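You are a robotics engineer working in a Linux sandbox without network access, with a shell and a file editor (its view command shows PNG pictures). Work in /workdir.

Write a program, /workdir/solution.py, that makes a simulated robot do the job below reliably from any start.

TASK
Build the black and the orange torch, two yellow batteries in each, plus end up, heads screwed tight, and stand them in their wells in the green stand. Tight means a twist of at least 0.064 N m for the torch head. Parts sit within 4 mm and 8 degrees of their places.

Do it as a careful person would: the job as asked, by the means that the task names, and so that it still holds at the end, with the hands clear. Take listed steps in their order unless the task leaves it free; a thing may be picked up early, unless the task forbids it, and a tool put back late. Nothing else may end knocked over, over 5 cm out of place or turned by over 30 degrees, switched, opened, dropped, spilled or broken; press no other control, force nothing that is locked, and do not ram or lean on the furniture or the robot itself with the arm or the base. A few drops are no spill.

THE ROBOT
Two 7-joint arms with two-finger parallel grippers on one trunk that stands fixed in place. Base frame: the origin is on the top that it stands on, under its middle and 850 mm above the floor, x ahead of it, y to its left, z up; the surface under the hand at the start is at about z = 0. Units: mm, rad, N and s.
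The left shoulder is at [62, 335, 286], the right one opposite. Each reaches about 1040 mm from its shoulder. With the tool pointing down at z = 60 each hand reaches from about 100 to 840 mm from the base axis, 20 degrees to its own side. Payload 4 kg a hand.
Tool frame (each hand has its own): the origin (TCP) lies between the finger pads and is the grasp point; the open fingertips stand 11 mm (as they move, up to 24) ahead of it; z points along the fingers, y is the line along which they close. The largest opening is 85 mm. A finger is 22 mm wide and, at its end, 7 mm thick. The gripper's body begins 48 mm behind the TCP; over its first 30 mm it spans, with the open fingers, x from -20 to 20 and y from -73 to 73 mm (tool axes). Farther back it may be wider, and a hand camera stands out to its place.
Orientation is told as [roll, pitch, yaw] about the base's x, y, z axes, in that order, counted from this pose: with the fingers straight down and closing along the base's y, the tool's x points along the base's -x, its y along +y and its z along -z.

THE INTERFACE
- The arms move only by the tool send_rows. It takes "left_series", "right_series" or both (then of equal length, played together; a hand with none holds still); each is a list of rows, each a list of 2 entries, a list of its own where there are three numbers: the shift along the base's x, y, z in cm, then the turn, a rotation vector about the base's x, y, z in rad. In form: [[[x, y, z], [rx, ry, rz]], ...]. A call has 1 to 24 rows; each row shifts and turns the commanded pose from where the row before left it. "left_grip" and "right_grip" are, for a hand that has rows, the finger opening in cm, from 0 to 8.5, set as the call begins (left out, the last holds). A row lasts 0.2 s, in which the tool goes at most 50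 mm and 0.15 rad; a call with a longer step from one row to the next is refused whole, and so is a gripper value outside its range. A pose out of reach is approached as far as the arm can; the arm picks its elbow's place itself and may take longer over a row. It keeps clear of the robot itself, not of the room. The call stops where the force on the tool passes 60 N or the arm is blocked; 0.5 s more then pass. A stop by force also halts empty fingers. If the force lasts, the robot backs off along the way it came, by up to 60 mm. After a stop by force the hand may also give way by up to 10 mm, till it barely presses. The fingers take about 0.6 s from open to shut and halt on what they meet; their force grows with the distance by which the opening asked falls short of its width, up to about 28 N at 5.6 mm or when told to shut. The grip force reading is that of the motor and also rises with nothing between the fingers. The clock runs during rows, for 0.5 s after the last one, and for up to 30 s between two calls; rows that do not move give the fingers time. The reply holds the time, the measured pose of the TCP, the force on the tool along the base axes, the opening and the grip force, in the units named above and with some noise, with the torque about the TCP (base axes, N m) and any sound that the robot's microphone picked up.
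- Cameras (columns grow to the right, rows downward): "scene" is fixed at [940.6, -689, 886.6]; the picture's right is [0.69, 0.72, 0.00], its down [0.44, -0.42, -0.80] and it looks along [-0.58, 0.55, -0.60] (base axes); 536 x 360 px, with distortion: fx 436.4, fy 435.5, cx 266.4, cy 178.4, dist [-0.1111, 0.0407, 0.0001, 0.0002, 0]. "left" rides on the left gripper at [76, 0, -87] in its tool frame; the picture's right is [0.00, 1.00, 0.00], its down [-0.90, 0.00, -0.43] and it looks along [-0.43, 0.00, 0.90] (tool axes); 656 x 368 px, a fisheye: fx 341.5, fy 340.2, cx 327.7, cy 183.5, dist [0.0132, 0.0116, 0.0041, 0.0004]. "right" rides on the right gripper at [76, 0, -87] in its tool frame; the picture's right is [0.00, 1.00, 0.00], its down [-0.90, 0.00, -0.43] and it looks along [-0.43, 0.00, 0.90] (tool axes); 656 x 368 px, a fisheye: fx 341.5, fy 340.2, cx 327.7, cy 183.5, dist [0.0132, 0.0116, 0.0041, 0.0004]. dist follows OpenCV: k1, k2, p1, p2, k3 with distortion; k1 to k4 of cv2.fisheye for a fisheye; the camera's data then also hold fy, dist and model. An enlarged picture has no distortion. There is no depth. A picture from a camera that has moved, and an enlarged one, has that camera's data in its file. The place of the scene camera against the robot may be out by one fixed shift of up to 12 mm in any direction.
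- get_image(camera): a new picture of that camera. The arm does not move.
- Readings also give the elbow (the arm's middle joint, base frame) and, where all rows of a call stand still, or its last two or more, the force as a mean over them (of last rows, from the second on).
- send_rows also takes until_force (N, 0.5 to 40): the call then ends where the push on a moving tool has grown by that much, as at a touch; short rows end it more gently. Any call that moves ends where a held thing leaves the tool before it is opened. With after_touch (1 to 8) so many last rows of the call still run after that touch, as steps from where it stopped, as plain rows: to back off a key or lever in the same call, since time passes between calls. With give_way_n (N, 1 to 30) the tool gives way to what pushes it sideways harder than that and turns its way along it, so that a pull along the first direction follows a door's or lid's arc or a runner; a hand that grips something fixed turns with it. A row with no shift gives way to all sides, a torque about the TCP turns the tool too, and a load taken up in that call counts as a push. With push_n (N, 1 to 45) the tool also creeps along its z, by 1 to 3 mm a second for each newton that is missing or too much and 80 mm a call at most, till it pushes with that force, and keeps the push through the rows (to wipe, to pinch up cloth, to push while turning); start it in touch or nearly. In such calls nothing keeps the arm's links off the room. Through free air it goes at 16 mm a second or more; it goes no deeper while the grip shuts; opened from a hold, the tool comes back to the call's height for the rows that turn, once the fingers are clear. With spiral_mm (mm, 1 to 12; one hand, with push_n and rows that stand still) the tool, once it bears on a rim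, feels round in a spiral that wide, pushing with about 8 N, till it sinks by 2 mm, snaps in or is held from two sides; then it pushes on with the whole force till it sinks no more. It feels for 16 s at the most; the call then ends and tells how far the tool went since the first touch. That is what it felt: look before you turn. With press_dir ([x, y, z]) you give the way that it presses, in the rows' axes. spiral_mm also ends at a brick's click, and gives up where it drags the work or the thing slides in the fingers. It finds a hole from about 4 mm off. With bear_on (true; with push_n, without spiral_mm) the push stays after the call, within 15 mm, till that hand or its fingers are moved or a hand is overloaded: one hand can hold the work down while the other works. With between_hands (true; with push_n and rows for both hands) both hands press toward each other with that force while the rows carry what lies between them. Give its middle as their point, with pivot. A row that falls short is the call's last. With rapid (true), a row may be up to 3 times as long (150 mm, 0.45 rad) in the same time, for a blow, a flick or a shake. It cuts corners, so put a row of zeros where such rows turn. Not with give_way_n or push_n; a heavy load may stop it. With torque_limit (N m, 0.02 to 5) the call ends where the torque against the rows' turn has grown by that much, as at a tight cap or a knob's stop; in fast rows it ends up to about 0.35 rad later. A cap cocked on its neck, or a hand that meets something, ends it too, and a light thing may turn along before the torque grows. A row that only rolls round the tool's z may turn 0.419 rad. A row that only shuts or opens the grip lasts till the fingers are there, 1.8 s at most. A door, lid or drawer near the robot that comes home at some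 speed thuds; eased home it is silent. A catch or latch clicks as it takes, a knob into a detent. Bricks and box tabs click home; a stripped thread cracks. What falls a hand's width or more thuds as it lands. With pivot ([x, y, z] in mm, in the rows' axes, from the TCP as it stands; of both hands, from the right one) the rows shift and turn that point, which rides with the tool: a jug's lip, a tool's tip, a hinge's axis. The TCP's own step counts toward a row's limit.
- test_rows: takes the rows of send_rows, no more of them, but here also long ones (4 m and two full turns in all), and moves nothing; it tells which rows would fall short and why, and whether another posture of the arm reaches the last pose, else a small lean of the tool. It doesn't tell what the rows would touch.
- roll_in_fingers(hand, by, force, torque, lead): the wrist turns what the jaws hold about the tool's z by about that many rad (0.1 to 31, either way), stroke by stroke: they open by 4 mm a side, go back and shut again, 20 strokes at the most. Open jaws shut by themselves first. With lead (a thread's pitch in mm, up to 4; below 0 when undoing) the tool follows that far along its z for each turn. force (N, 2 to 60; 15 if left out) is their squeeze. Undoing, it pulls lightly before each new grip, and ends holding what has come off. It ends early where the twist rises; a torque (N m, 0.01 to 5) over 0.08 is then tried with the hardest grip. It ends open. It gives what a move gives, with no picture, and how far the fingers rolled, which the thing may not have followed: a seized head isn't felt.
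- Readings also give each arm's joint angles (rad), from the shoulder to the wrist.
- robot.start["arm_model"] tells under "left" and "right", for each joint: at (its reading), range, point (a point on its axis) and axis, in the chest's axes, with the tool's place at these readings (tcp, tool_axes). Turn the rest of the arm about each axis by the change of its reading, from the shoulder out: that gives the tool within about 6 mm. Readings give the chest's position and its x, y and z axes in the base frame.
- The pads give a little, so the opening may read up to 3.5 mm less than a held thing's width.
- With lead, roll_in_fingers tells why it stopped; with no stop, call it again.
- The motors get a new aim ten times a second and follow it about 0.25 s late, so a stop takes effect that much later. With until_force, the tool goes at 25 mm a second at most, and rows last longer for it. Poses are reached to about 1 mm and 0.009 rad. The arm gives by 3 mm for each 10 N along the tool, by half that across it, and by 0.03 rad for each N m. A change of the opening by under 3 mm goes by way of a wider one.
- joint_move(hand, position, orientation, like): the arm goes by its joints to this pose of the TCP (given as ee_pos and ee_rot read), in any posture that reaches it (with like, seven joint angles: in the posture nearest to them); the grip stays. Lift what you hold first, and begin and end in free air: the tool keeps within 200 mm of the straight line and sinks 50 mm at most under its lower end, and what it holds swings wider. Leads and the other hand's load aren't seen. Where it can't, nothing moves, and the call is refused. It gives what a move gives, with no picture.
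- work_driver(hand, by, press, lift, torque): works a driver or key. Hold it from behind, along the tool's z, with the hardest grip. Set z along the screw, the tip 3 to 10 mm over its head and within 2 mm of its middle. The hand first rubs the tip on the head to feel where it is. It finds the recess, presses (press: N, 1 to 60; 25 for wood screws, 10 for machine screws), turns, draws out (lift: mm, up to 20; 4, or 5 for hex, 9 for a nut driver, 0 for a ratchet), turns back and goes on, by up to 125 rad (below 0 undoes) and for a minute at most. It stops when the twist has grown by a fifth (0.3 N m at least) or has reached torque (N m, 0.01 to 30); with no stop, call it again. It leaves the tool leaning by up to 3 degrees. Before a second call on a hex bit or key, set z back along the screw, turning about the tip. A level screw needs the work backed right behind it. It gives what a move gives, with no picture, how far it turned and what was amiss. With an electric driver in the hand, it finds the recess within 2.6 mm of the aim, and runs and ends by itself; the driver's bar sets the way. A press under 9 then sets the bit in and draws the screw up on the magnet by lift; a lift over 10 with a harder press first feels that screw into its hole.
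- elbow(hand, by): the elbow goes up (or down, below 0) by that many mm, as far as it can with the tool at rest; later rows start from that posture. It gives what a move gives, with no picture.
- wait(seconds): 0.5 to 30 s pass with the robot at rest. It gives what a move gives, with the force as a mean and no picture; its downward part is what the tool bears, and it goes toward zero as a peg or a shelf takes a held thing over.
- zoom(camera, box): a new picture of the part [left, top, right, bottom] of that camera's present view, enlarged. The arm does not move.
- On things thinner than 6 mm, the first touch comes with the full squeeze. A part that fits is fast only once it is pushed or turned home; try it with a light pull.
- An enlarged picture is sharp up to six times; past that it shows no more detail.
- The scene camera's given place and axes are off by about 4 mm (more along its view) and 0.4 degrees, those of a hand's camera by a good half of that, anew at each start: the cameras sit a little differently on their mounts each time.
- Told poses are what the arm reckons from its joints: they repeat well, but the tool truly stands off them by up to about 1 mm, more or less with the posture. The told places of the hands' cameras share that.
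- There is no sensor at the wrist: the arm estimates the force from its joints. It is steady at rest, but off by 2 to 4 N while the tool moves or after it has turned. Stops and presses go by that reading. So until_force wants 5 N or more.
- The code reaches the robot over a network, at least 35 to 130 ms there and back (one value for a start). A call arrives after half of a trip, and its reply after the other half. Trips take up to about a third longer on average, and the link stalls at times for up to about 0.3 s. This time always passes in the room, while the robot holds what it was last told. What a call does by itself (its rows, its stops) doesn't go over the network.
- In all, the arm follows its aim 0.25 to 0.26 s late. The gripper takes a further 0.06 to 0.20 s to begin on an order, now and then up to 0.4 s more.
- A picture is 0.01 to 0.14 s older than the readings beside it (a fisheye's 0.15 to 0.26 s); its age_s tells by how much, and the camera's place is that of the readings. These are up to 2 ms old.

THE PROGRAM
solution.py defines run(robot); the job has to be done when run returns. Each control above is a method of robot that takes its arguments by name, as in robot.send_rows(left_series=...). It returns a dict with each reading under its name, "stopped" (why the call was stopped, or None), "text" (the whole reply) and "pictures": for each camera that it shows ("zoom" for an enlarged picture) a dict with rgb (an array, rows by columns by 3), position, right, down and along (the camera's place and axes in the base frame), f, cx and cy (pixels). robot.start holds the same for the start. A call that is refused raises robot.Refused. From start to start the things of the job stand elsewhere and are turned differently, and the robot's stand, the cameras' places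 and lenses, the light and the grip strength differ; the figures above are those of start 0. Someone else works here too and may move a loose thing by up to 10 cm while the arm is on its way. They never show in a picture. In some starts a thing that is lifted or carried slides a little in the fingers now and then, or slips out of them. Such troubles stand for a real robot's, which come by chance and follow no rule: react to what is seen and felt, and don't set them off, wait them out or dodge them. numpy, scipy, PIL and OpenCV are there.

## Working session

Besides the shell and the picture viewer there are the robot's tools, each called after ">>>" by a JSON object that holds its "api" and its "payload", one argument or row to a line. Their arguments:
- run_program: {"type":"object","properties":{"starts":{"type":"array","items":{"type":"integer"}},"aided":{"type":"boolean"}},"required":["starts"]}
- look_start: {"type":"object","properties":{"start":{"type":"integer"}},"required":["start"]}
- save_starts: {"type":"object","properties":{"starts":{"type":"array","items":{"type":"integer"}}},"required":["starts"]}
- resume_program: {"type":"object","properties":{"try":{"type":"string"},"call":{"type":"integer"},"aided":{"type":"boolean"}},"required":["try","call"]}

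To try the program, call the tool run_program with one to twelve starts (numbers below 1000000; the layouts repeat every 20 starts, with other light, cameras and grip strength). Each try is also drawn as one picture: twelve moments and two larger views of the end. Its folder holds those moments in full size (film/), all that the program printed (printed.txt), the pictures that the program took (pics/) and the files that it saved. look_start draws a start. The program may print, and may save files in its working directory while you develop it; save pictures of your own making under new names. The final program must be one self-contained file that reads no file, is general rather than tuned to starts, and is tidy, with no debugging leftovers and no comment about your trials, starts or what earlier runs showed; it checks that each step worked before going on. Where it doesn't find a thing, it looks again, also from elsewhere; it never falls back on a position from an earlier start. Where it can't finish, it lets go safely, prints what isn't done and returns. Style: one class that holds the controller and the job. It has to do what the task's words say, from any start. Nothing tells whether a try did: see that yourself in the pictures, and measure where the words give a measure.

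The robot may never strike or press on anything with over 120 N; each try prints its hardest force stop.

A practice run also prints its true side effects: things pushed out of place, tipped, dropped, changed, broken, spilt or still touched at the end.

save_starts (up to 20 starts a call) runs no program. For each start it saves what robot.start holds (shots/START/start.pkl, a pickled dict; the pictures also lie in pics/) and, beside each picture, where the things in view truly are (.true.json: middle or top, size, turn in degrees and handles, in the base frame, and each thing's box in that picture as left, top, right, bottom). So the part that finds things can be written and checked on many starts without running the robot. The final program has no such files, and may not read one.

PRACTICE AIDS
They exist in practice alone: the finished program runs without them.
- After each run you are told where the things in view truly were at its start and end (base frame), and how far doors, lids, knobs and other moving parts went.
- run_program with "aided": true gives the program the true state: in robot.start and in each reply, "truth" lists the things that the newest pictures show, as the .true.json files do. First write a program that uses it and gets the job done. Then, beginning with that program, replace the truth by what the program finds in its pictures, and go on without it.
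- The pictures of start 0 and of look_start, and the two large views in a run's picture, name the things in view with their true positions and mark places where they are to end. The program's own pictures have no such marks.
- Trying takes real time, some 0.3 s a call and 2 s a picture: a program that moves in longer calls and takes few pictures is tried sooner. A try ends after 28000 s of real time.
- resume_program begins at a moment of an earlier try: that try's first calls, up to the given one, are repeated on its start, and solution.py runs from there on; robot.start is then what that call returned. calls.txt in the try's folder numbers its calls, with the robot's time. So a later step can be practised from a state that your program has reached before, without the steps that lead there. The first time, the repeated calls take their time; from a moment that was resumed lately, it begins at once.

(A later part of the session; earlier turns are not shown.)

```bash
cd /workdir && cat src/a_head.py src/b_vision.py
```

```text
"""Builds the black and the orange torch and stands them in their wells.

Each torch is built in the bench's slotted tube, which keeps the barrel from turning while the head is screwed on.
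All parts are round, and are measured by laying their outlines on the edges in the hand cameras' pictures.
Lengths are in mm, angles in rad, and places in the base frame unless told otherwise.
"""
from dataclasses import dataclass, field, replace

import cv2
import numpy as np
from scipy.optimize import least_squares
from scipy.spatial.transform import Rotation, Slerp

UP = np.array([0.0, 0.0, 1.0])
TOOL_DOWN = np.diag([-1.0, 1.0, -1.0])
HANDS = ('left', 'right')
OTHER = {'left': 'right', 'right': 'left'}
SIDE = {'left': 1.0, 'right': -1.0}
STILL = [[0.0, 0.0, 0.0], [0.0, 0.0, 0.0]]
ROLL_LIMIT = 2.6
TWIST = 0.2                                     # N m, with which the heads are tightened

# Radius and length of the parts, and how far the fingers reach down them.
SIZES = {'battery': (13.0, 50.0), 'barrel': (16.5, 122.0), 'head': (21.3, 30.0), 'torch': (21.3, 142.0)}
FINGER_REACH = 23.0
SWITCH_LEVEL = 67.0                             # from a barrel's foot up to its switch

# Colour planes in which edges are sought.
LIGHT, YELLOW, ORANGE = range(3)

# Outlines, from the middle of the top face. A row is (kind, radius, level, plane, sign). 'side' is the pair of
# flanks, down to a further level; 'end' the silhouette of an end; 'band' a line round the wall; 'ring' a circle on
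# an end face, or as deep in a recess as told, with the radius of its mouth; 'near' a ring's half toward the camera;
# and 'hint' such a half of the tube round the part, which helps to find it but not to measure it. The sign tells
# whether the plane rises or falls outward (for a band: toward the foot); 0 is either.
OUTLINES = {
    'yellow battery': [('ring', 12.55, -1.0, LIGHT, -1), ('side', 12.9, -10.0, YELLOW, -1, -46.0),
                       ('band', 12.7, -8.4, YELLOW, 1), ('band', 12.7, -48.4, YELLOW, -1), ('ring', 12.5, -49.5, LIGHT, 0)],
    'black well': [('ring', 19.4, 0.0, LIGHT, -1), ('ring', 27.0, 0.0, LIGHT, 1)],
    'orange well': [('ring', 19.3, 0.0, ORANGE, 1), ('ring', 27.0, 0.0, ORANGE, -1)],
    'tube': [('ring', 17.35, 0.0, LIGHT, 1), ('end', 20.7, 0.0, LIGHT, -1)],
}
for name, paint, fall, border in (('black', LIGHT, 1, 0), ('orange', ORANGE, -1, -1)):
    OUTLINES[name + ' rim'] = [('ring', 14.05, 0.0, LIGHT, 1), ('end', 16.35, -1.1, paint, fall),
                               ('hint', 17.35, -14.0, LIGHT, 1)]
    OUTLINES[name + ' barrel'] = OUTLINES[name + ' rim'][:2] + [
        ('side', 16.4, -4.0, paint, fall, -118.0), ('end', 16.3, -122.0, paint, fall)]
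    OUTLINES[name + ' lens'] = [('near', 18.7, -0.1, paint, -fall), ('ring', 18.75, -1.2, paint, -fall, 1.0, 18.7),
                                ('end', 21.2, 0.0, paint, border), ('side', 21.6, -8.0, paint, border, -24.0)]
    OUTLINES[name + ' head'] = OUTLINES[name + ' lens'] + [
        ('end', 20.7, -30.0, paint, border), ('ring', 17.0, -30.0, LIGHT, 0),
        ('ring', 12.45, -19.6, LIGHT, 1, 10.4, 16.3), ('ring', 3.0, -25.9, LIGHT, -1, 4.0, 16.3)]
    OUTLINES[name + ' torch'] = OUTLINES[name + ' lens'] + [
        ('side', 16.4, -45.0, paint, fall, -138.0), ('end', 16.3, -142.0, paint, fall)]

# The bench's fixed furniture, from the middle of the green stand, with y from the orange well to the black one.
WELL_SPACING, WELL_TOP, WELL_DEPTH = 84.0, 40.0, 34.0
TUBE_MOUTH, TUBE_AXIS, TUBE_DEPTH = (-54.2, 490.8, 208.4), (0.07, -0.12, 0.99), 108.0
NEST = (-72.5, 403.0, 36.0)
# Boxes (x, y, half x, half y, turn, top) to keep clear of.
FURNITURE = np.array([
    (0, 0, 33, 84, 0, 40),            # green stand
    (-72, 451, 56, 111, 0, 36),       # fixture plate
    (-115, 471, 16, 38, 0.75, 75),    # its sensor
    (-64, 508, 32, 34, 0, 150),       # tube, with its leads
    (-56, 494, 22, 24, 0, 208),
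    (-17, 226, 50, 82, -0.73, 36),    # second fixture
    (-88, 251, 15, 24, 0.75, 58),
    (-40, 268, 14, 14, 0, 80),
    (44, 178, 14, 14, 0, 80),
    (168, 221, 50, 76, 0, 55),        # bulb fixture
    (87, 128, 23, 23, 0, 452),        # lamp post
    (87, 128, 31, 30, 0, 250),
    (135, 175, 26, 32, 0, 310),
    (108, -114, 38, 135, 0, 42),      # rack and its torches
    (105, -147, 23, 88, 0, 151),
    (-150, -44, 85, 62, 0, 15),       # tray and its batteries
    (-150, -47, 67, 44, 0, 55),
    (-35, -194, 22, 86, 0, 40),       # spare bulbs
    (-180, -194, 52, 66, 0, 55),      # battery tester
    (-150, -440, 65, 55, 0, 70),      # meters and supply
    (110, -380, 75, 80, 0, 80),
    (20, 1010, 100, 120, 0, 150),
    (-160, 560, 35, 290, 0, 1),       # cables
    (55, 385, 25, 20, 0, 1),
], float)

# The robot's own mast and arm mounts, as such boxes in the base frame.
MAST = np.array([(0, 0, 50, 30, 0, 42), (0, 0, 30, 50, 0, 42), (0, 0, 40, 40, 0, 60), (-16, 0, 90, 26, 0, 115),
                 (-5, 0, 25, 20, 0, 250), (-45, 0, 30, 20, 0, 480), (-95, 0, 40, 20, 0, 900)], float)
MOUNTS = np.array([(60, 330, 44, 44, 0, 330), (60, -330, 44, 44, 0, 330)], float)

# Spheres that cover an arm's links: the shares of wrist, elbow and shoulder in the centre, and the radius.
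ARM = np.array([(0.85, 0.15, 0, 62), (0.68, 0.32, 0, 62), (0.51, 0.49, 0, 64), (0.34, 0.66, 0, 68), (0.17, 0.83, 0, 72),
                (0, 1, 0, 76), (0, 0.82, 0.18, 74), (0, 0.64, 0.36, 72), (0, 0.46, 0.54, 72)])


# Geometry

def norm(v):
    return np.linalg.norm(v, axis=-1)


def unit(v):
    v = np.asarray(v, float)
    return v / (norm(v)[..., None] + 1e-12)


def dot(a, b):
    return np.sum(a * b, axis=-1)


def aside(v, axis):
    """The part of v that is square to axis."""
    return v - axis * dot(v, axis)[..., None]


def across(v, axis):
    return unit(aside(v, axis))


def turn(vector):
    return Rotation.from_rotvec(vector).as_matrix()


def frame(z, x):
    """The axes (as columns) with this z, and x as near to the given one as may be."""
    z = unit(z)
    x = across(np.asarray(x, float), z)
    return np.stack(np.broadcast_arrays(x, np.cross(z, x), z), axis=-1)


def square_to(axis):
    """Two unit vectors that are square to axis and to each other; the second is level."""
    return frame(axis, UP if abs(axis[2]) < 0.95 else [1.0, 0.0, 0.0]).T[:2]


def around(axis, count):
    """So many unit vectors, evenly spread round an axis."""
    angles = np.arange(count) * 2 * np.pi / count
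    return np.column_stack([np.cos(angles), np.sin(angles)]) @ square_to(axis)


def angle(a, b):
    return np.arccos(np.clip(dot(unit(a), unit(b)), -1, 1))


def angle_about(axis, a, b):
    """The angle by which a must turn about axis to point toward b."""
    a, b = aside(a, axis), aside(b, axis)
    return np.arctan2(dot(np.cross(a, b), axis), dot(a, b))


def swing(a, b):
    """The least rotation that takes direction a to direction b."""
    return turn(unit(np.cross(a, b)) * angle(a, b))


def grid(*spans, step):
    """All shifts on a grid that reaches as far as each of these vectors, both ways."""
    shifts = np.zeros((1, 3))
    for span in spans:
        count = int(norm(span) / step)
        shifts = (shifts[:, None] + np.outer(np.arange(-count, count + 1) * step, unit(span))).reshape(-1, 3)
    return shifts


def fingertip(opening):
    """How far ahead of the TCP the fingertips stand at this opening."""
    return np.interp(opening, [0, 26, 45, 65, 85], [24.5, 24.0, 22.0, 18.0, 11.0])


def hand_spheres(opening):
    """Spheres (x, y, z, radius), in the tool frame, that cover the hand."""
    half, tip = opening / 2, fingertip(opening)
    finger = [(x, half + 4, tip - 4, 4.5) for x in (-7, 7)]
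    finger += [(x, half + 6.5, tip - z, 7) for x in (-5, 5) for z in (13, 24, 35)]
    finger += [(x, half + 17, tip - 52, 12) for x in (-6, 6)]
    finger += [(0, half / 2 + 33, -52, 18), (0, half / 5 + 47, -72, 18), (0, 18, -75, 27)]
    body = [(0, 0, -112, 40), (-38, 0, -90, 21), (-38, 0, -112, 21), (81, 0, -96, 24), (55, 0, -112, 16),
            (60, 24, -155, 30), (60, -24, -155, 30)] + [(0, 0, z, 46) for z in (-155, -195, -235, -275)]
    return np.array(finger + [(x, -y, z, r) for x, y, z, r in finger] + body + [(0, 0, -310, 58)], float)


def placed(spheres, position, axes):
    """Spheres of the tool frame, at tool poses (..., 3) and (..., 3, 3)."""
    centres = position[..., None, :] + spheres[:, :3] @ np.swapaxes(axes, -1, -2)
    return np.concatenate([centres, np.broadcast_to(spheres[:, 3:], centres.shape[:-1] + (1,))], axis=-1)


def beyond_boxes(points, boxes):
    """How far each point lies beyond each box along its three axes: (3, ..., boxes)."""
    dx, dy = points[..., 0, None] - boxes[:, 0], points[..., 1, None] - boxes[:, 1]
    cos, sin = np.cos(boxes[:, 4]), np.sin(boxes[:, 4])
    return np.stack([np.abs(cos * dx + sin * dy) - boxes[:, 2], np.abs(cos * dy - sin * dx) - boxes[:, 3],
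                     points[..., 2, None] - boxes[:, 5]])


def box_gaps(spheres, boxes):
    """For each set of spheres (..., n, 4) the least gap to boxes that stand on the bench."""
    out = beyond_boxes(spheres, boxes)
    gaps = np.sqrt(np.sum(np.maximum(out, 0) ** 2, axis=0)) + np.minimum(out.max(axis=0), 0)
    return (gaps.min(axis=-1) - spheres[..., 3]).min(axis=-1)


def sphere_gaps(spheres, others):
    """For each set of spheres (..., n, 4) the least gap to the other spheres (m, 4)."""
    a, b = spheres[..., :3], others[:, :3]
    gaps = np.sqrt(np.maximum(dot(a, a)[..., None] - 2 * a @ b.T + dot(b, b), 0)) - others[:, 3]
    return (gaps.min(axis=-1) - spheres[..., 3]).min(axis=-1)


# Vision. A view is a picture with its camera's lens, place ('eye') and axes.

def project(view, points):
    """The pixels (..., 2) at which a view shows points."""
    x, y, z = np.moveaxis((points - view['eye']) @ view['axes'], -1, 0)
    k = view.get('dist')
    if view.get('model') == 'fisheye':
        r = np.hypot(x, y) + 1e-9
        t = np.minimum(np.arctan2(r, z), 1.5)
        scale = t * (1 + k[0] * t ** 2 + k[1] * t ** 4 + k[2] * t ** 6 + k[3] * t ** 8) / r
    else:
        scale = 1 / np.maximum(z, 1.0)
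        if k is not None:
            r2 = np.minimum((x * x + y * y) * scale ** 2, 2.0)
            scale = scale * (1 + k[0] * r2 + k[1] * r2 ** 2)
    return np.stack([view['cx'] + view['f'] * x * scale, view['cy'] + view.get('fy', view['f']) * y * scale], -1)


def pixels_per_mm(view, point):
    return view['f'] / norm(point - view['eye'])


def inside(view, pixels):
    rows, columns = view['rgb'].shape[:2]
    return np.all((pixels >= 2) & (pixels <= [columns - 3, rows - 3]), axis=-1)


def sample(image, pixels):
    """The image's values at pixels (n, m, 2)."""
    pixels = pixels.astype(np.float32)
    return cv2.remap(image, pixels[..., 0], pixels[..., 1], cv2.INTER_LINEAR, borderMode=cv2.BORDER_REPLICATE)


def sample_planes(planes, plane, pixels):
    """The values at pixels (n, m, 2), each of the n rows in its own colour plane."""
    values = np.empty(pixels.shape[:2], np.float32)
    for index in np.unique(plane):
        values[plane == index] = sample(planes[index], pixels[plane == index])
    return values


def colour_planes(rgb):
    """Brightness, yellowness and orangeness of a picture."""
    red, green, blue = cv2.split(cv2.GaussianBlur(rgb.astype(np.float32), (0, 0), 1.0))
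    return [0.5 * np.log((red + green + blue) / 3 + 12),
            (np.minimum(red, green) - blue) / (np.minimum(red, green) + blue + 30),
            (red - green) / (red + green + 30)]


def colour_map(view, height):
    """Where each colour shows on a level over the bench, on a 2 mm grid: the places, and a mask for each colour."""
    x, y = np.meshgrid(np.arange(-150.0, 800, 2), np.arange(-750.0, 800, 2), indexing='ij')
    places = np.dstack([x, y, np.full_like(x, height)])
    pixels = project(view, places)
    shown = inside(view, pixels)
    if not shown.any():
        return places, dict.fromkeys(('yellow', 'orange', 'green', 'black'), shown)
    rgb = sample(view['rgb'], pixels).astype(np.float32)
    bench = rgb[shown]
    white = np.median(bench[bench.min(axis=1) >= np.percentile(bench.min(axis=1), 70)], axis=0) + 1
    hue, saturation, value = cv2.split(cv2.cvtColor(rgb / white, cv2.COLOR_RGB2HSV))
    vivid = shown & (saturation > 0.4) & (value > 0.15)
    return places, {'yellow': vivid & (hue > 33) & (hue < 58), 'orange': vivid & (hue > 8) & (hue <= 33),
                    'green': shown & (saturation > 0.22) & (value > 0.15) & (hue > 100) & (hue < 175),
                    'black': shown & (value < 0.45) & (saturation < 0.4)}


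def behind(eye, points, spheres):
    """Which points are hidden from eye by any of the spheres."""
    sight, centres = (points - eye)[..., None, :], spheres[:, :3] - eye
    nearest = sight * np.clip(dot(sight, centres) / dot(sight, sight), 0, 1)[..., None]
    return np.any(norm(nearest - centres) < spheres[:, 3], axis=-1)


def hidden(view, points):
    """Which points the fingers of the camera's own hand, or the view's 'cover' of spheres, hide."""
    if 'tcp' not in view:
        return np.zeros(len(points), bool)
    half, tip = view['opening'] / 2, fingertip(view['opening'])
    eye, ends = (view['eye'] - view['tcp']) @ view['tool'], (points - view['tcp']) @ view['tool']
    lengths = np.minimum(np.linspace(50, 160, 40)[:, None], norm(ends - eye))
    x, y, z = np.moveaxis(eye + unit(ends - eye) * lengths[..., None], -1, 0)
    pad = (np.abs(x) < 12.5) & (np.abs(y) > half - 0.7) & (np.abs(y) < half + 15) & (z < tip + 1.5)
    link = (np.abs(x) < 21) & (np.abs(y) > half - 8 * (z < tip - 52)) & (np.abs(y) < 75) & (z < tip - 38)
    return np.any(pad | link, axis=0) | behind(view['eye'], points, view.get('cover', np.zeros((0, 4))))


def contour(outline, top, axis, eye):
    """The points of an outline that face eye: places, tangents, outward directions, planes and signs."""
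    toward = across(eye - top + 1e-6, axis)
    sideways = np.cross(axis, toward)
    distance, height = dot(eye - top, toward), dot(eye - top, axis)
    pieces = [(np.zeros((0, 3)),) * 3 + (np.zeros(0, int),) * 2]
    for kind, radius, level, plane, sign, *more in outline:
        flank = np.arccos(radius / max(distance, radius))
        facing = 1 if level > -15 else -1
        face_shows = facing * (height - level) > 0.25 * distance
        if kind == 'ring' and face_shows:
            first, last = 0.05, 2 * np.pi - 0.05
        elif kind in ('near', 'hint') and face_shows:
            first, last = -1.3, 1.3
        elif kind == 'end' and facing * (height - level) > 0:
            first, last = flank + 0.2, 2 * np.pi - flank - 0.2
        elif kind in ('end', 'band', 'side') and flank > 0.6:
            first, last = 0.15 - flank, flank - 0.15
        else:
            continue
        if kind == 'side':
            count = int(min((level - more[0]) * distance / np.hypot(distance, height), 40))
            angles, levels = np.repeat([-flank, flank], count), np.tile(np.linspace(level, more[0], count), 2)
        else:
            angles = np.linspace(first, last, int((last - first) * max(radius, 6) / 1.3))
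            levels = np.full(len(angles), level)
        radial = np.outer(np.cos(angles), toward) + np.outer(np.sin(angles), sideways)
        if kind == 'ring' and more:
            depth, mouth = more
            sight = radius * radial + (distance * toward - radius * radial) * depth / abs(height - level)
            radial, levels = radial[norm(sight) < mouth], levels[norm(sight) < mouth]
        tangent = 0 * radial + axis if kind == 'side' else np.cross(axis, radial)
        out = {'band': 0 * radial - axis, 'end': radial + facing * axis}.get(kind, radial)
        pieces.append((top + np.outer(levels, axis) + radius * radial, tangent, out,
                       np.full(len(out), plane), np.full(len(out), sign)))
    return [np.concatenate(column) for column in zip(*pieces)]


def contour_in(view, outline, top, axis):
    """The contour's points that a view shows, with their pixels, pixel normals, planes and signs."""
    points, tangent, out, plane, sign = contour(outline, top, axis, view['eye'])
    pixels = project(view, points)
    normal = unit(project(view, points + 0.1 * tangent) - pixels)[:, ::-1] * [1, -1]
    normal *= np.sign(dot(normal, project(view, points + 0.1 * out) - pixels))[:, None]
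    shown = inside(view, pixels) & ~hidden(view, points)
    return points[shown], pixels[shown], normal[shown], plane[shown], sign[shown]


def match(view, outline, guesses, blur):
    """Tries guesses (top, axis, shifts) of an outline's place. Returns the best one's score, top and axis.

    Each point counts for it where it lies on an edge that is blur (mm) wide, and against it where not.
    """
    width = max(1.0, blur * pixels_per_mm(view, guesses[0][0]))
    planes = {row[3]: cv2.GaussianBlur(view['planes'][row[3]], (0, 0), 0.7 * width) for row in outline}
    best = -np.inf, guesses[0][0], guesses[0][1]
    for top, axis, shifts in guesses:
        points, _, normal, plane, sign = contour_in(view, outline, top, axis)
        if len(points) < 20:
            continue
        pixels, step = project(view, points[:, None] + shifts), width * normal[:, None]
        slope = sample_planes(planes, plane, pixels + step) - sample_planes(planes, plane, pixels - step)
        slope = np.where(sign[:, None] == 0, np.abs(slope), slope * sign[:, None])
        scores = np.sum(np.tanh(slope / 0.15) - 0.3, axis=0)
        if scores.max() > best[0]:
            best = scores.max(), top + shifts[np.argmax(scores)], axis
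    return best


def edge_points(view, outline, top, axis, reach):
    """The strongest edge within reach (mm) of each contour point: points, normals, edge pixels, strengths."""
    points, pixels, normal, plane, sign = contour_in(view, [row for row in outline if row[0] != 'hint'], top, axis)
    width = max(3.0, reach * pixels_per_mm(view, top))
    steps = np.arange(-width - 1.5, width + 1.51, 0.5)
    values = sample_planes(view['planes'], plane, pixels[:, None] + steps[None, :, None] * normal[:, None])
    slope = values[:, 6:] - values[:, :-6]
    slope = np.where(sign[:, None] == 0, np.abs(slope), slope * sign[:, None])
    best = np.argmax(slope * (1 - 0.4 * (steps[3:-3] / width) ** 2), axis=1)
    return points, normal, pixels + steps[3:-3][best][:, None] * normal, slope[np.arange(len(points)), best]


def remounted(view, error):
    """The view with its camera shifted (mm) and turned (rad) in the tool frame."""
    tool = view['tool']
    return dict(view, eye=view['eye'] + tool @ error[:3], axes=turn(tool @ error[3:]) @ view['axes'])


MOUNT_SPREAD = np.array([3.0, 2.5, 4.5, 0.004, 0.004, 0.004])


@dataclass
class Fit:
    """Where an outline was found, the share of it that lies on edges, and so many points in all."""
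    top: np.ndarray
    axis: np.ndarray
    share: float
    count: int
    mount: np.ndarray

    @property
    def score(self):
        return (self.share - 0.55) * self.count


def fit(views, outline, top, axis, shifts, turns, mount=False, reaches=(1.5, 0.8, 0.5)):
    """Fits an outline to the edges in views, from top and axis.

    The three shifts (mm) and two turns (rotation vectors) tell by about how much it may be off.
    With mount, the camera's error of mounting is fitted too.
    """
    def unpack(x):
        seen = [remounted(view, x[5:] * MOUNT_SPREAD) for view in views] if mount else views
        return top + x[:3] @ shifts, turn(x[3:5] @ turns), seen

    def misses(x, matches):
        centre, rotation, seen = unpack(x)
        return np.concatenate([dot(project(view, centre + local @ rotation.T) - found, normal) / scale
                               for view, (local, normal, found, scale) in zip(seen, matches)])

    def cost(x, matches, spread):
        miss = misses(x, matches) / spread
        return np.concatenate([0.3 * np.sign(miss) * np.sqrt(np.log1p(miss ** 2)), x])

    x = np.zeros(11 if mount else 5)
    for reach in reaches:
        centre, rotation, seen = unpack(x)
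        matches, count = [], 0
        for view in seen:
            points, normal, found, strength = edge_points(view, outline, centre, rotation @ axis, reach)
            good = strength > 0.025
            count += len(points)
            matches.append(((points[good] - centre) @ rotation, normal[good], found[good], pixels_per_mm(view, centre)))
        x = least_squares(cost, x, args=(matches, 0.3 * reach), x_scale='jac', max_nfev=25).x
    centre, rotation, _ = unpack(x)
    tolerance = max(0.4, norm(views[0]['eye'] - centre) / 600)
    share = np.sum(np.abs(misses(x, matches)) < tolerance) / max(count, 40)
    return Fit(centre, rotation @ axis, share, count, x[5:] * MOUNT_SPREAD if mount else np.zeros(6))


def fit_standing(view, outline, top, axis, span, doubt=0.2):
    """Finds an outline of known level and axis within span (mm) of where it is expected.

    doubt tells by about how much its level may seem to be off.
    """
    plane, sight, start = square_to(axis), unit(top - view['eye']), top
    for reach, step in ((span, 1.2), (2.0, 0.5)):
        start = match(view, outline, [(start, axis, grid(*(reach * plane), step=step))], step)[1]
    found = fit([view], outline, start, axis, np.vstack([20 * plane, doubt * sight]), 0.002 * plane)
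    sight = found.top - view['eye']
    return replace(found, top=found.top + sight * dot(top - found.top, axis) / dot(sight, axis))


def fit_lying(view, outline, top, axis, length, span, sweep):
    """Finds the outline of a lying part within span (mm) and sweep (rad) of where it is expected."""
    for reach, arc, step in ((span, sweep, 1.5), (3.0, 5 / length, 0.7)):
        middle, shifts = top - axis * length / 2, grid([reach, 0, 0], [0, reach, 0], step=step)
        axes = turn(grid(arc * UP, step=3 * step / length)) @ axis
        _, top, axis = match(view, outline, [(middle + a * length / 2, a, shifts) for a in axes], step)
    return fit([view], outline, top, axis, np.diag([20, 20, 0.7]), np.array([0.3 * UP, 0.02 * np.cross(UP, axis)]))


def fit_mount(views, tops, outline, axis):
    """How a hand's camera is off on its mount, from views in which an outline of known level seemed to be at tops.

    Returns the outline's fit, with that error.
    """
    def misses(x):
        seen = [(project(remounted(view, x[3:] * MOUNT_SPREAD), tops[0] + x[:3]) - project(view, top))
                / (0.2 * pixels_per_mm(view, top)) for view, top in zip(views, tops)]
        return np.concatenate(seen + [x[3:], [x[:3] @ axis / 0.3]])

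    x = least_squares(misses, np.zeros(9), loss='soft_l1', f_scale=2).x
    plane, error = square_to(axis), x[3:] * MOUNT_SPREAD
    found = fit([remounted(view, error) for view in views], outline, tops[0] + x[:3], axis,
                np.vstack([20 * plane, 0.3 * axis]), 0.005 * plane, mount=True, reaches=(2.0, 1.2, 0.8, 0.5))
    return replace(found, mount=error + found.mount)


def find_tab(view, barrel):
    """The direction of the brass tab on a barrel's rim, which lies over its switch; None if it does not show."""
    if dot(unit(view['eye'] - barrel.top), barrel.axis) < 0.25:
        return None
    directions = around(barrel.axis, 360)
    points = barrel.top + np.array([14.3, 14.8, 15.3])[:, None, None] * directions
    plane = view['planes'][LIGHT] if barrel.colour == 'black' else -view['planes'][ORANGE]
    arcs = (np.arange(360)[:, None] + np.arange(-16, 17)) % 360
    values = sample(plane, project(view, points)).min(axis=0)[arcs]
    heights = np.minimum(np.mean(values[:, 9:14] - values[:, :5], axis=1), np.mean(values[:, -14:-9] - values[:, -5:], axis=1))
    heights[hidden(view, points[0])[arcs].mean(axis=1) > 0.2] = 0
    peak = np.argmax(heights)
    if heights[peak] < 0.05:
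        return None
    profile = values[peak] - np.linspace(values[peak, :3].mean(), values[peak, -3:].mean(), 33)
    return unit(np.clip(profile / np.median(profile[10:-10]) - 0.3, 0, 0.4) @ directions[arcs[peak]])


# The things of the job

@dataclass(eq=False)
class Part:
    """A round part, told by the middle of its top face and the direction from its foot to its top.

    top is None while its place is not known; it is then sought from `near` on. key is the direction of a
    barrel's switch, sunk how deep the part sits in something, turned how far a head has been screwed on, and
    missed where a close look did not show the part. vain_holds are the hands, with the part's axis in their
    tool frame, that could do nothing with it.
    """
    colour: str
    kind: str
    top: np.ndarray = None
    axis: np.ndarray = field(default_factory=UP.copy)
    key: np.ndarray = None
    sunk: float = 0.0
    turned: float = 0.0
    near: np.ndarray = None
    missed: list = field(default_factory=list)
    vain_holds: list = field(default_factory=list)

    def __str__(self):
        return f'{self.colour} {self.kind}'

    @property
    def radius(self):
        return SIZES[self.kind][0]

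    @property
    def length(self):
        return SIZES[self.kind][1]

    @property
    def least_width(self):
        return 2 * SIZES['barrel' if self.kind == 'torch' else self.kind][0]

    @property
    def middle(self):
        return self.top - self.axis * self.length / 2

    @property
    def foot(self):
        return self.top - self.axis * self.length

    @property
    def lying(self):
        return abs(self.axis[2]) < 0.7

    @property
    def way_out(self):
        return self.axis if self.sunk else UP

    @property
    def outline(self):
        """What shows of the part: of one that sits in something, only its top."""
        shown = {'barrel': 'rim'}.get(self.kind, 'lens') if self.sunk else self.kind
        return OUTLINES[f'{self.colour} {shown}']

    @property
    def reversed(self):
        return replace(self, top=self.foot, axis=-self.axis)

    def lose(self, near=None):
        self.near, self.top, self.sunk, self.turned = self.middle if near is None else near, None, 0.0, 0.0

    def spheres(self):
        first, last = self.radius * 0.7, self.length - self.radius * 0.7
        levels = np.linspace(first, max(first, last), int(1.5 * self.length / self.radius) + 1)
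        return np.column_stack([self.top - np.outer(levels, self.axis), np.full(len(levels), self.radius * 1.1)])

    def carried(self, position, axes):
        """This part, which is told in the tool frame, in the base frame."""
        return replace(self, top=position + axes @ self.top, axis=axes @ self.axis,
                       key=None if self.key is None else axes @ self.key)

    def gripped(self, position, axes):
        """This part in the frame of a tool at this pose."""
        return self.carried(-axes.T @ position, axes.T)

    def tool_poses(self, top, axis, keys):
        """Tool poses that bring this part, told in the tool frame, to top and axis, turned toward each of keys."""
        key = square_to(self.axis)[0] if self.key is None else self.key
        axes = frame(axis, keys) @ frame(self.axis, key).T
        return top - axes @ self.top, axes


@dataclass
class Seat:
    """Where a part is to go: a mouth with its outline (None for the bare bench), and how deep the foot goes in.

    In a firm seat the part comes to bear; in another it is let go as far down as the fingers can take it.
    key is the direction in which a barrel's switch has to point.
    """
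    outline: str
    top: np.ndarray
    axis: np.ndarray
    depth: float
    firm: bool
    key: np.ndarray = None


@dataclass
class Grasp:
    hand: str
    position: np.ndarray
    axes: np.ndarray
    opening: float
    direct: bool


class Trouble(Exception):
    """A step did not work."""


class Missing(Trouble):
    """A part is nowhere to be seen."""
```

```bash
cd /workdir && cat src/c_control.py
```

```text
class TorchBuilder:
    """The controller of both arms, and the job."""

    def __init__(self, robot):
        self.robot = robot
        self.state = robot.start
        self.held = dict.fromkeys(HANDS)        # the part in each hand
        self.hold = dict.fromkeys(HANDS)        # and how it sits there, in the tool frame
        self.taken_at = {}                      # the tool's pose at which it was picked up
        self.parked = set()
        self.parts = []
        self.random = np.random.default_rng(0)
        self.boxes = MAST
        self.wells, self.tube, self.nest = {}, None, None
        self.shoulder, self.roll_sign, self.camera = {}, {}, {}
        for hand in HANDS:
            model = robot.start['arm_model'][hand]
            joints, tcp = np.array(model['point']), np.array(model['tcp'])
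            self.shoulder[hand] = joints[0] * [1, 1, 0] + robot.start['chest position']
            self.links = norm(np.array([joints[3] - joints[1], joints[5] - joints[3], tcp - joints[5]]))
            self.roll_sign[hand] = np.sign(np.dot(model['axis'][6], tcp - joints[5]))
            view, tool = self.make_view('scene', robot.start['pictures'][hand]), self.axes(hand)
            self.camera[hand] = dict(view, eye=(view['eye'] - self.position(hand)) @ tool, axes=tool.T @ view['axes'])
        self.camera['scene'] = self.make_view('scene', robot.start['pictures']['scene'])

    # Readings

    def call(self, control, **arguments):
        try:
            reply = getattr(self.robot, control)(**arguments)
        except self.robot.Refused as refusal:
            raise Trouble(f'{control} was refused: {refusal}') from None
        self.state = {**self.state, **reply}
        return reply

    def position(self, hand):
        return np.array(self.state[hand + '_ee_pos'], float)

    def axes(self, hand):
        return Rotation.from_euler('xyz', self.state[hand + '_ee_rot']).as_matrix() @ TOOL_DOWN

    def opening(self, hand):
        return self.state[hand + '_grip_width']

    def load(self, hand):
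        """The part in the hand, where it now is."""
        return self.hold[hand].carried(self.position(hand), self.axes(hand))

    def by_top(self, hand):
        return norm(self.hold[hand].top) < norm(self.hold[hand].foot)

    def holder(self, part):
        return next((hand for hand in HANDS if self.held[hand] is part), None)

    # Pictures

    def lens_at(self, hand, position, axes):
        """What the hand's camera would be at this pose of the tool, on which it rides."""
        mount = self.camera[hand]
        return dict(mount, tcp=position, tool=axes, opening=self.opening(hand), eye=position + axes @ mount['eye'],
                    axes=axes @ mount['axes'])

    def lens(self, camera):
        return self.lens_at(camera, self.position(camera), self.axes(camera)) if camera in HANDS else self.camera[camera]

    def make_view(self, camera, picture):
        view = dict(picture, planes=colour_planes(picture['rgb']))
        if camera in HANDS:
            lens = self.lens(camera)
            return dict(view, **{name: lens[name] for name in ('tcp', 'tool', 'opening', 'eye', 'axes')})
        axes = Rotation.from_matrix(np.column_stack([picture[k] for k in ('right', 'down', 'along')])).as_matrix()
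        return dict(view, eye=np.array(picture['position'], float), axes=axes)

    def picture(self, camera):
        return self.make_view(camera, self.call('get_image', camera=camera)['pictures'][camera])

    def close_up(self, camera, points, margin):
        """An enlarged picture of what lies within margin (mm) of the points."""
        lens, points = self.lens(camera), np.reshape(points, (-1, 3))
        size = np.array(lens['rgb'].shape[1::-1])
        pixels, spare = project(lens, points), margin * pixels_per_mm(lens, points)[:, None]
        low, high = np.clip([(pixels - spare).min(axis=0), (pixels + spare).max(axis=0)], 0, size)
        half = np.clip(max(high - low) / 2, size[0] / 12, size[1] / 2 - 1)
        middle = np.clip((low + high) / 2, half, size - half - 1)
        box = [int(v) for v in (*(middle - half), *(middle + half))]
        return self.make_view(camera, self.call('zoom', camera=camera, box=box)['pictures']['zoom'])

    # Reach and clearance

    def posture(self, hand, position, along):
        """Elbow, wrist and forearm direction, elbow up, for TCP positions and tool directions."""
        upper, fore, tool = self.links
        wrist = position - tool * along
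        span = wrist - self.shoulder[hand]
        length = norm(span)[..., None]
        ahead = (upper ** 2 - fore ** 2 + length ** 2) / (2 * length)
        rise = np.sqrt(np.maximum(upper ** 2 - ahead ** 2, 0))
        elbow = self.shoulder[hand] + ahead * unit(span) + rise * across(UP, unit(span))
        return elbow, wrist, unit(wrist - elbow)

    def roll(self, hand, position, axes):
        """The angle of the last joint at this pose; it is zero where the camera faces away from the arm."""
        along = axes[..., 2]
        return angle_about(along, self.posture(hand, position, along)[2], axes[..., 0])

    def present_roll(self, hand):
        roll = self.roll(hand, self.position(hand), self.axes(hand))
        joint = self.roll_sign[hand] * self.state[hand + '_joint angles'][6]
        return roll + 2 * np.pi * np.round((joint - roll) / (2 * np.pi))

    def rolled(self, hand, position, along, roll):
        """The tool's axes for a direction and an angle of the last joint."""
        zero = across(self.posture(hand, position, along)[2], along)
        roll = np.asarray(roll)[..., None]
        return frame(along, np.cos(roll) * zero + np.sin(roll) * np.cross(along, zero))

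    def planned_joints(self, hand):
        """The joint angles with which the arm would have its elbow up at the present pose."""
        position, along, sign = self.position(hand), self.axes(hand)[:, 2], self.roll_sign[hand]
        elbow, wrist, fore = self.posture(hand, position, along)
        upper, out = unit(elbow - self.shoulder[hand]), across(wrist - self.shoulder[hand], UP)
        twist = angle_about(fore, np.cross(upper, fore), np.cross(fore, along))
        return np.array([-sign * np.arctan2(out[1], out[0]), np.arctan2(upper @ out, upper[2]), 0, angle(upper, fore),
                         sign * twist, angle(fore, along), sign * self.present_roll(hand)])

    def reach_margin(self, hand, position, axes):
        """How far (roughly in mm) the poses are from the limits of the shoulder, the elbow and the wrist."""
        along = axes[..., 2]
        elbow, wrist, fore = self.posture(hand, position, along)
        span = wrist - self.shoulder[hand]
        length, bend = norm(span), angle(fore, along)
        twist = angle(np.cross(elbow - self.shoulder[hand], fore), np.cross(fore, along))
        return np.min([length - 252, self.links[0] + self.links[1] - 18 - length, 200 * (1.98 - bend),
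                       200 * (bend - 0.3), 200 * (1.9 - twist), norm(span[..., :2]) - 110,
                       200 * (2.4 - np.abs(np.arctan2(span[..., 1], span[..., 0])))], axis=0)

    def in_reach(self, hand, position, axes, margin=4.0):
        return (self.reach_margin(hand, position, axes) > margin) & (np.abs(self.roll(hand, position, axes)) < ROLL_LIMIT)

    def arm_spheres(self, hand, position, axes, opening, elbow=None):
        """Spheres (..., n, 4) that cover the hand and, as the last ones, the arm's links at these poses."""
        planned, wrist, _ = self.posture(hand, position, axes[..., 2])
        joints = np.stack(np.broadcast_arrays(wrist, planned if elbow is None else elbow, self.shoulder[hand]), axis=-2)
        centres = ARM[:, :3] @ joints
        links = np.concatenate([centres, np.broadcast_to(ARM[:, 3:], centres.shape[:-1] + (1,))], axis=-1)
        return np.concatenate([placed(hand_spheres(opening), position, axes), links], axis=-2)

    def loose_spheres(self, ignore=()):
        return [part.spheres() for part in self.parts
                if part.top is not None and part not in ignore and not self.holder(part)]

    def clearance(self, hand, position, axes, opening, ignore=(), load=None, other_arm=False):
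        """The least gap from the arm, and from a load (a part in the tool frame), to all else."""
        spheres = self.arm_spheres(hand, position, axes, opening)
        gap = box_gaps(spheres[..., :-len(ARM), :], MOUNTS)
        if load:
            spheres = np.concatenate([spheres, placed(load.spheres(), position, axes)], axis=-2)
        gap = np.min([gap, box_gaps(spheres, self.boxes), (spheres[..., 2] - spheres[..., 3]).min(axis=-1)], axis=0)
        things = self.loose_spheres(ignore)
        if other_arm:
            other = OTHER[hand]
            arm = self.arm_spheres(other, self.position(other), self.axes(other), self.opening(other),
                                   np.array(self.state[other + '_elbow']))
            things.append(arm + [0, 0, 0, 15])
        return np.minimum(gap, sphere_gaps(spheres, np.concatenate(things))) if things else gap

    def room(self, hand, positions, axes, opening, ignore=(), load=None):
        """The clearance at each of the poses; -inf where one is out of reach."""
        gaps, able = np.full(len(positions), -np.inf), self.in_reach(hand, positions, axes)
        if able.any():
            gaps[able] = self.clearance(hand, positions[able], axes[able], opening, ignore, load)
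        return gaps

    def strain(self, hand, positions, axes):
        """A cost for poses near the limits of the arm's reach."""
        return (3 * np.maximum(0, 1 - self.reach_margin(hand, positions, axes) / 40)
                + 2 * np.maximum(0, np.abs(self.roll(hand, positions, axes)) - 2.2))

    def effort(self, hand, positions, axes):
        """A cost of getting to these poses, by which to choose between otherwise equal ones."""
        return (self.strain(hand, positions, axes) + norm(positions - self.position(hand)) / 600 + 1.0 * (hand in self.parked)
                + 0.2 * np.abs(self.roll(hand, positions, axes) - self.present_roll(hand)))

    # Moves

    def play(self, hand, positions, axes, **options):
        """Sends the rows that lead through these poses. Returns why the robot stopped, or None."""
        self.parked.discard(hand)
        positions = np.vstack([self.position(hand), positions])
        axes = np.concatenate([self.axes(hand)[None], axes])
        turns = Rotation.from_matrix(axes[1:] @ np.swapaxes(axes[:-1], 1, 2)).as_rotvec()
        rows = np.stack([np.diff(positions, axis=0) / 10, turns], axis=1).tolist()
        for first in range(0, len(rows), 24):
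            stopped = self.call('send_rows', **{hand + '_series': rows[first:first + 24]}, **options)['stopped']
            self.check_hold(hand)
            if stopped:
                return stopped
        return None

    def line(self, hand, position, axes=None, step=30.0, **options):
        """Moves straight to a pose. Returns why the robot stopped, or None."""
        start, begin = self.position(hand), self.axes(hand)
        rotation = np.zeros(3) if axes is None else Rotation.from_matrix(axes @ begin.T).as_rotvec()
        count = int(max(norm(position - start) / step, norm(rotation) / 0.12)) + 1
        shares = np.arange(1, count + 1)[:, None] / count
        return self.play(hand, start + shares * (position - start), turn(shares * rotation) @ begin, **options)

    def move(self, hand, position, axes=None, step=30.0):
        """Moves straight to a pose, which nothing should hinder."""
        stopped = self.line(hand, position, axes, step)
        if stopped:
            raise Trouble(f'the {hand} arm was stopped: {stopped}')

    def shift(self, hand, by, step=30.0):
        self.move(hand, self.position(hand) + by, step=step)

    def settle(self, hand, position, axes, along):
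        """Moves straight to a pose and works off what is left of the error across a direction."""
        self.move(hand, position, axes)
        for _ in range(2):
            miss = aside(position - self.position(hand), along)
            if norm(miss) < 0.45 and angle(self.axes(hand)[:, 2], axes[:, 2]) < 0.007:
                break
            self.move(hand, self.position(hand) + 0.7 * miss, axes)

    def grip(self, hand, opening):
        if abs(opening - self.opening(hand)) > 2:
            self.call('send_rows', **{hand + '_series': [STILL], hand + '_grip': min(opening, 85.0) / 10})

    def release(self, hand, extra=16.0):
        part, self.held[hand], self.hold[hand] = self.held[hand], None, None
        self.grip(hand, 2 * part.radius + extra)

    def check_hold(self, hand):
        """Raises if what the hand held has left it."""
        part = self.held[hand]
        if part and (self.opening(hand) < min(part.least_width, 33) - 7 or 'left the tool' in str(self.state['stopped'])):
            middle = self.load(hand).middle
            if part.top is None or norm(aside(middle - part.middle, part.axis)) > 15:
                part.lose(middle)
            self.held[hand] = self.hold[hand] = None
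            self.call('wait', seconds=2)
            raise Trouble(f'the {part} slipped from the {hand} hand')

    def course(self, hand, corners, along, roll):
        """Poses close together along the corners; the tool turns on the way between the second and the last but one."""
        begin, first = self.axes(hand), self.present_roll(hand)
        legs = norm(np.diff(corners, axis=0))
        tilt = unit(np.cross(begin[:, 2], along)) * angle(begin[:, 2], along)
        turning = abs(roll - first) + norm(tilt)
        middle = legs[1:-1] + 1e-6
        costs = np.concatenate([legs[:1], middle * max(1, 200 * turning / middle.sum()), legs[-1:]]) + 1e-6
        marks = np.concatenate([[0], np.cumsum(costs)])
        at = np.concatenate([np.linspace(a, b, int((b - a) / 18) + 2)[1:] for a, b in zip(marks, marks[1:])])
        positions = np.column_stack([np.interp(at, marks, corners[:, k]) for k in range(3)])
        shares = np.interp(at, marks[[1, -2]], [0, 1])
        return positions, self.rolled(hand, positions, turn(np.outer(shares, tilt)) @ begin[:, 2],
                                      first + shares * (roll - first))

    def passage(self, hand, position, axes):
        """A test of which poses on the way to this one are in reach and leave a gap; near its ends less will do."""
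        def gaps(*poses):
            return self.clearance(hand, *poses, self.opening(hand), load=self.hold[hand], other_arm=True)

        ends = np.array([self.position(hand), position]), np.array([self.axes(hand), axes])
        end_gaps, end_margins = gaps(*ends), self.reach_margin(hand, *ends)

        def passable(positions, turned, gap):
            away = norm(positions[:, None] - ends[0])
            good = self.reach_margin(hand, positions, turned) >= (end_margins - 5 + 0.1 * away).min(axis=1, initial=0)
            least_gap = (end_gaps - 1.5 + 0.12 * np.maximum(away - 60, 0)).min(axis=1, initial=gap)
            return good & (gaps(positions, turned) >= least_gap)

        return passable

    def route(self, hand, position, axes):
        """The shortest of some plain ways to a pose that is in reach and clear all along, or None."""
        start, roll, passable = self.position(hand), self.roll(hand, position, axes), self.passage(hand, position, axes)
        ways = []
        for lift in (0, 35, 70, 110, 160, 220, 290, 370):
            level = min(start[2], position[2]) + lift
            ends = [np.append(p[:2], max(p[2], level)) for p in (start, position)]
            height = max(ends[0][2], ends[1][2])
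            detours = [[]] + [[[x, y, height]] for x in (180, 270, 360)
                              for y in (start[1], position[1], (start[1] + position[1]) / 2, 0.0)]
            detours += [[[x, start[1], height], [x, position[1], height]] for x in (200, 290, 370)]
            ways += [np.array([start, ends[0], *detour, ends[1], position]) for detour in detours]
        ways.sort(key=lambda way: norm(np.diff(way, axis=0)).sum() + 40 * len(way))
        courses = (self.course(hand, way, axes[:, 2], roll) + (gap,) for gap in (25, 12) for way in ways)
        return next((course[:2] for course in courses if passable(*course).all()), None)

    def winding_route(self, hand, position, axes):
        """A way to a pose, found by growing random branches from both its ends until two meet; or None.

        A state on it is the position, and the tool's direction and roll scaled to lengths.
        """
        passable, scale = self.passage(hand, position, axes), 200

        def poses(states):
            return states[:, :3], self.rolled(hand, states[:, :3], unit(states[:, 3:6]), states[:, 6] / scale)

        def stretch(first, last):
            states = np.linspace(first, last, int(norm(last - first) / 14) + 2)[1:]
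            good = (norm(states[:, 3:6]) > 0.75 * scale) & passable(*poses(states), 15)
            return states[:np.argmin(np.append(good, False))], good.all()

        def grow(tree, target):
            branch = min(tree, key=lambda branch: norm(branch[-1] - target))
            states, whole = stretch(branch[-1], target)
            if len(states):
                tree.append(branch + [states[-1 if whole else len(states) * 2 // 3]])
            return whole

        trees = ([[np.r_[self.position(hand), scale * self.axes(hand)[:, 2], scale * self.present_roll(hand)]]],
                 [[np.r_[position, scale * axes[:, 2], scale * self.roll(hand, position, axes)]]])
        for count in range(800):
            tree, other = trees[count % 2], trees[1 - count % 2]
            target = self.random.uniform([130, -450, 150, -1, -1, -1, -ROLL_LIMIT], [480, 450, 450, 1, 1, 0, ROLL_LIMIT])
            target = np.r_[target[:3], scale * unit(target[3:6]), scale * target[6]]
            if count % 8 < 4:
                target = tree[-1][-1] + (target - tree[-1][-1]) * 0.3 * (self.random.random(7) < 0.4) + np.r_[60 * UP, np.zeros(4)]
            grow(tree, target)
            if grow(other, tree[-1][-1]):
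                corners, way = trees[0][-1] + trees[1][-1][-2::-1], []
                while len(corners) > 1:
                    far = next((k for k in range(len(corners) - 1, 1, -1) if stretch(corners[0], corners[k])[1]), 1)
                    way.append(np.linspace(corners[0], corners[far], int(norm(corners[far] - corners[0]) / 14) + 2)[1:])
                    corners = corners[far:]
                return poses(np.concatenate(way))
        return None

    def sway(self, hand, joints):
        """The tool's poses while the joints go to these angles, at which it stands as it does now."""
        model, shares = self.robot.start['arm_model'][hand], np.linspace(0, 1, 15)[:, None]
        angles = (1 - shares) * self.state[hand + '_joint angles'] + shares * joints - model['at']
        positions, axes = np.array(model['tcp']), np.eye(3)
        for joint in reversed(range(7)):
            point, rotation = model['point'][joint], turn(np.outer(angles[:, joint], model['axis'][joint]))
            positions, axes = point + dot(rotation, (positions - point)[..., None, :]), rotation @ axes
        positions += self.position(hand) - (1 - shares) * positions[0] - shares * positions[-1]
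        return positions, axes @ axes[0].T @ self.axes(hand)

    def straighten(self, hand):
        """Brings the elbow up again where it has drifted aside, if the tool has room to sway as it does so."""
        position, axes, joints = self.position(hand), self.axes(hand), self.planned_joints(hand)
        if np.abs(joints - self.state[hand + '_joint angles']).max() < 0.35 or not self.in_reach(hand, position, axes, 0):
            return
        way = self.sway(hand, joints)
        gaps = self.clearance(hand, *way, self.opening(hand), load=self.hold[hand], other_arm=True)
        if gaps.min() > 8 + 0.3 * norm(way[0] - position).max():
            try:
                self.call('joint_move', hand=hand, position=position.tolist(), like=joints.tolist(),
                          orientation=Rotation.from_matrix(axes @ TOOL_DOWN).as_euler('xyz').tolist())
            except Trouble as trouble:
                print(trouble)
            self.check_hold(hand)

    def follow(self, hand, positions, axes):
        """Plays a course of close poses in rows of a safe length, as far as the arm keeps to it."""
        positions = np.vstack([self.position(hand), positions])
        turns = Rotation.from_matrix(np.concatenate([self.axes(hand)[None], axes]))
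        steps = np.maximum(norm(np.diff(positions, axis=0)) / (32 if self.held[hand] else 44),
                           (turns[1:] * turns[:-1].inv()).magnitude() / 0.135) + 1e-6
        marks = np.concatenate([[0], np.cumsum(steps)])
        count = int(marks[-1] + 1) + 1
        weights = np.minimum(1, (np.minimum(np.arange(count), np.arange(count)[::-1]) + 1) / 2)
        at = np.minimum(np.cumsum(weights) / weights.sum(), 1) * marks[-1]
        self.straighten(hand)
        for stretch in np.array_split(at, count // 11 + 1):
            places = np.column_stack([np.interp(stretch, marks, positions[:, k]) for k in range(3)])
            stopped = self.play(hand, places, Slerp(marks, turns)(stretch).as_matrix())
            if stopped:
                raise Trouble(f'the {hand} arm was stopped: {stopped}')
            self.straighten(hand)
            if norm(places[-1] - self.position(hand)) > 6:
                return

    def go(self, hand, positions, axes, costs=None):
        """Takes the hand by a clear way to a pose, or to the cheapest of several that it can get to."""
        positions, axes = np.reshape(positions, (-1, 3)), np.reshape(axes, (-1, 3, 3))
        costs = np.zeros(1) if costs is None else costs
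        goals = np.argsort(costs)[:min(5, np.isfinite(costs).sum())]
        for index, planner in [(index, self.route) for index in goals] + [(index, self.winding_route) for index in goals[:2]]:
            for _ in range(3):
                way = planner(hand, positions[index], axes[index])
                if way is None:
                    break
                self.follow(hand, *way)
                turned = Rotation.from_matrix(axes[index] @ self.axes(hand).T).magnitude()
                if norm(positions[index] - self.position(hand)) < 4 and turned < 0.03:
                    return index
        raise Trouble(f'no clear way for the {hand} arm')

    def park(self, hand):
        """Takes a hand out of the other's way, to its own side."""
        if hand not in self.parked:
            places = np.array([[x, SIDE[hand] * 580, z] for x in (280.0, 350.0) for z in (300.0, 360.0)])
            along = np.tile(-UP, (len(places), 1))
            axes = self.rolled(hand, places, along, np.full(len(places), np.clip(self.present_roll(hand), -2, 2)))
            self.go(hand, places, axes, np.arange(len(places)))
            self.parked.add(hand)

    def vantage(self, point, directions, distance, hands=HANDS):
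        """Takes a camera to look at a point from one of these directions. Returns its hand."""
        options = []
        for hand in (hand for hand in hands if not self.held[hand]):
            sights = [[-np.sin(off), 0, np.cos(off)] for off in (0.05, 0.25, 0.5)]
            axes = np.concatenate([frame(-direction, around(direction, 16)) @ frame(sight, [1, 0, 0]).T
                                   for direction in directions for sight in sights])
            eyes = point + distance * np.repeat(directions, 16 * len(sights), axis=0)
            positions = eyes - axes @ self.camera[hand]['eye']
            costs = self.effort(hand, positions, axes) + 2 * angle(axes[:, :, 2], -UP)
            best = np.argsort(np.where(self.in_reach(hand, positions, axes), costs, np.inf))[:150]
            positions, axes, costs = positions[best], axes[best], costs[best]
            costs[self.room(hand, positions, axes, self.opening(hand)) < 15] = np.inf
            options.append((costs.min(), hand, positions, axes, costs))
        _, hand, *poses = min(options, key=lambda option: option[0])
        if not np.isfinite(poses[2]).any():
            raise Trouble('no hand can look from there')
        self.park(OTHER[hand])
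        self.go(hand, *poses)
        return hand

    def hover(self, hand, position, axes, outline, top, axis):
        """Goes to the pose, or a little to one side of it, so that the camera shows most of an outline."""
        sideways = across(axes[:, 0] - axes[:, 2] * 0.7, UP)
        offsets = np.array([0.0, -25, 25, -50, 50, -75, -100])
        positions, all_axes = position + np.outer(offsets, sideways), np.tile(axes, (len(offsets), 1, 1))
        costs = np.abs(offsets) / 400
        for index, place in enumerate(positions):
            lens = self.lens_at(hand, place, axes)
            if self.hold[hand]:
                lens['cover'] = self.hold[hand].carried(place, axes).spheres()
            whole = len(contour(outline, top, axis, lens['eye'])[0])
            costs[index] -= 1.5 * len(contour_in(lens, outline, top, axis)[0]) / max(whole, 100)
            costs[index] += 2 * max(0, 0.4 - angle(lens['eye'] - top, axis)) * any(row[0] == 'side' for row in outline)
        gaps = self.room(hand, positions, all_axes, self.opening(hand), load=self.hold[hand])
        costs[(gaps < 12) & (offsets != 0)] = np.inf
        self.go(hand, positions, all_axes, costs)
```

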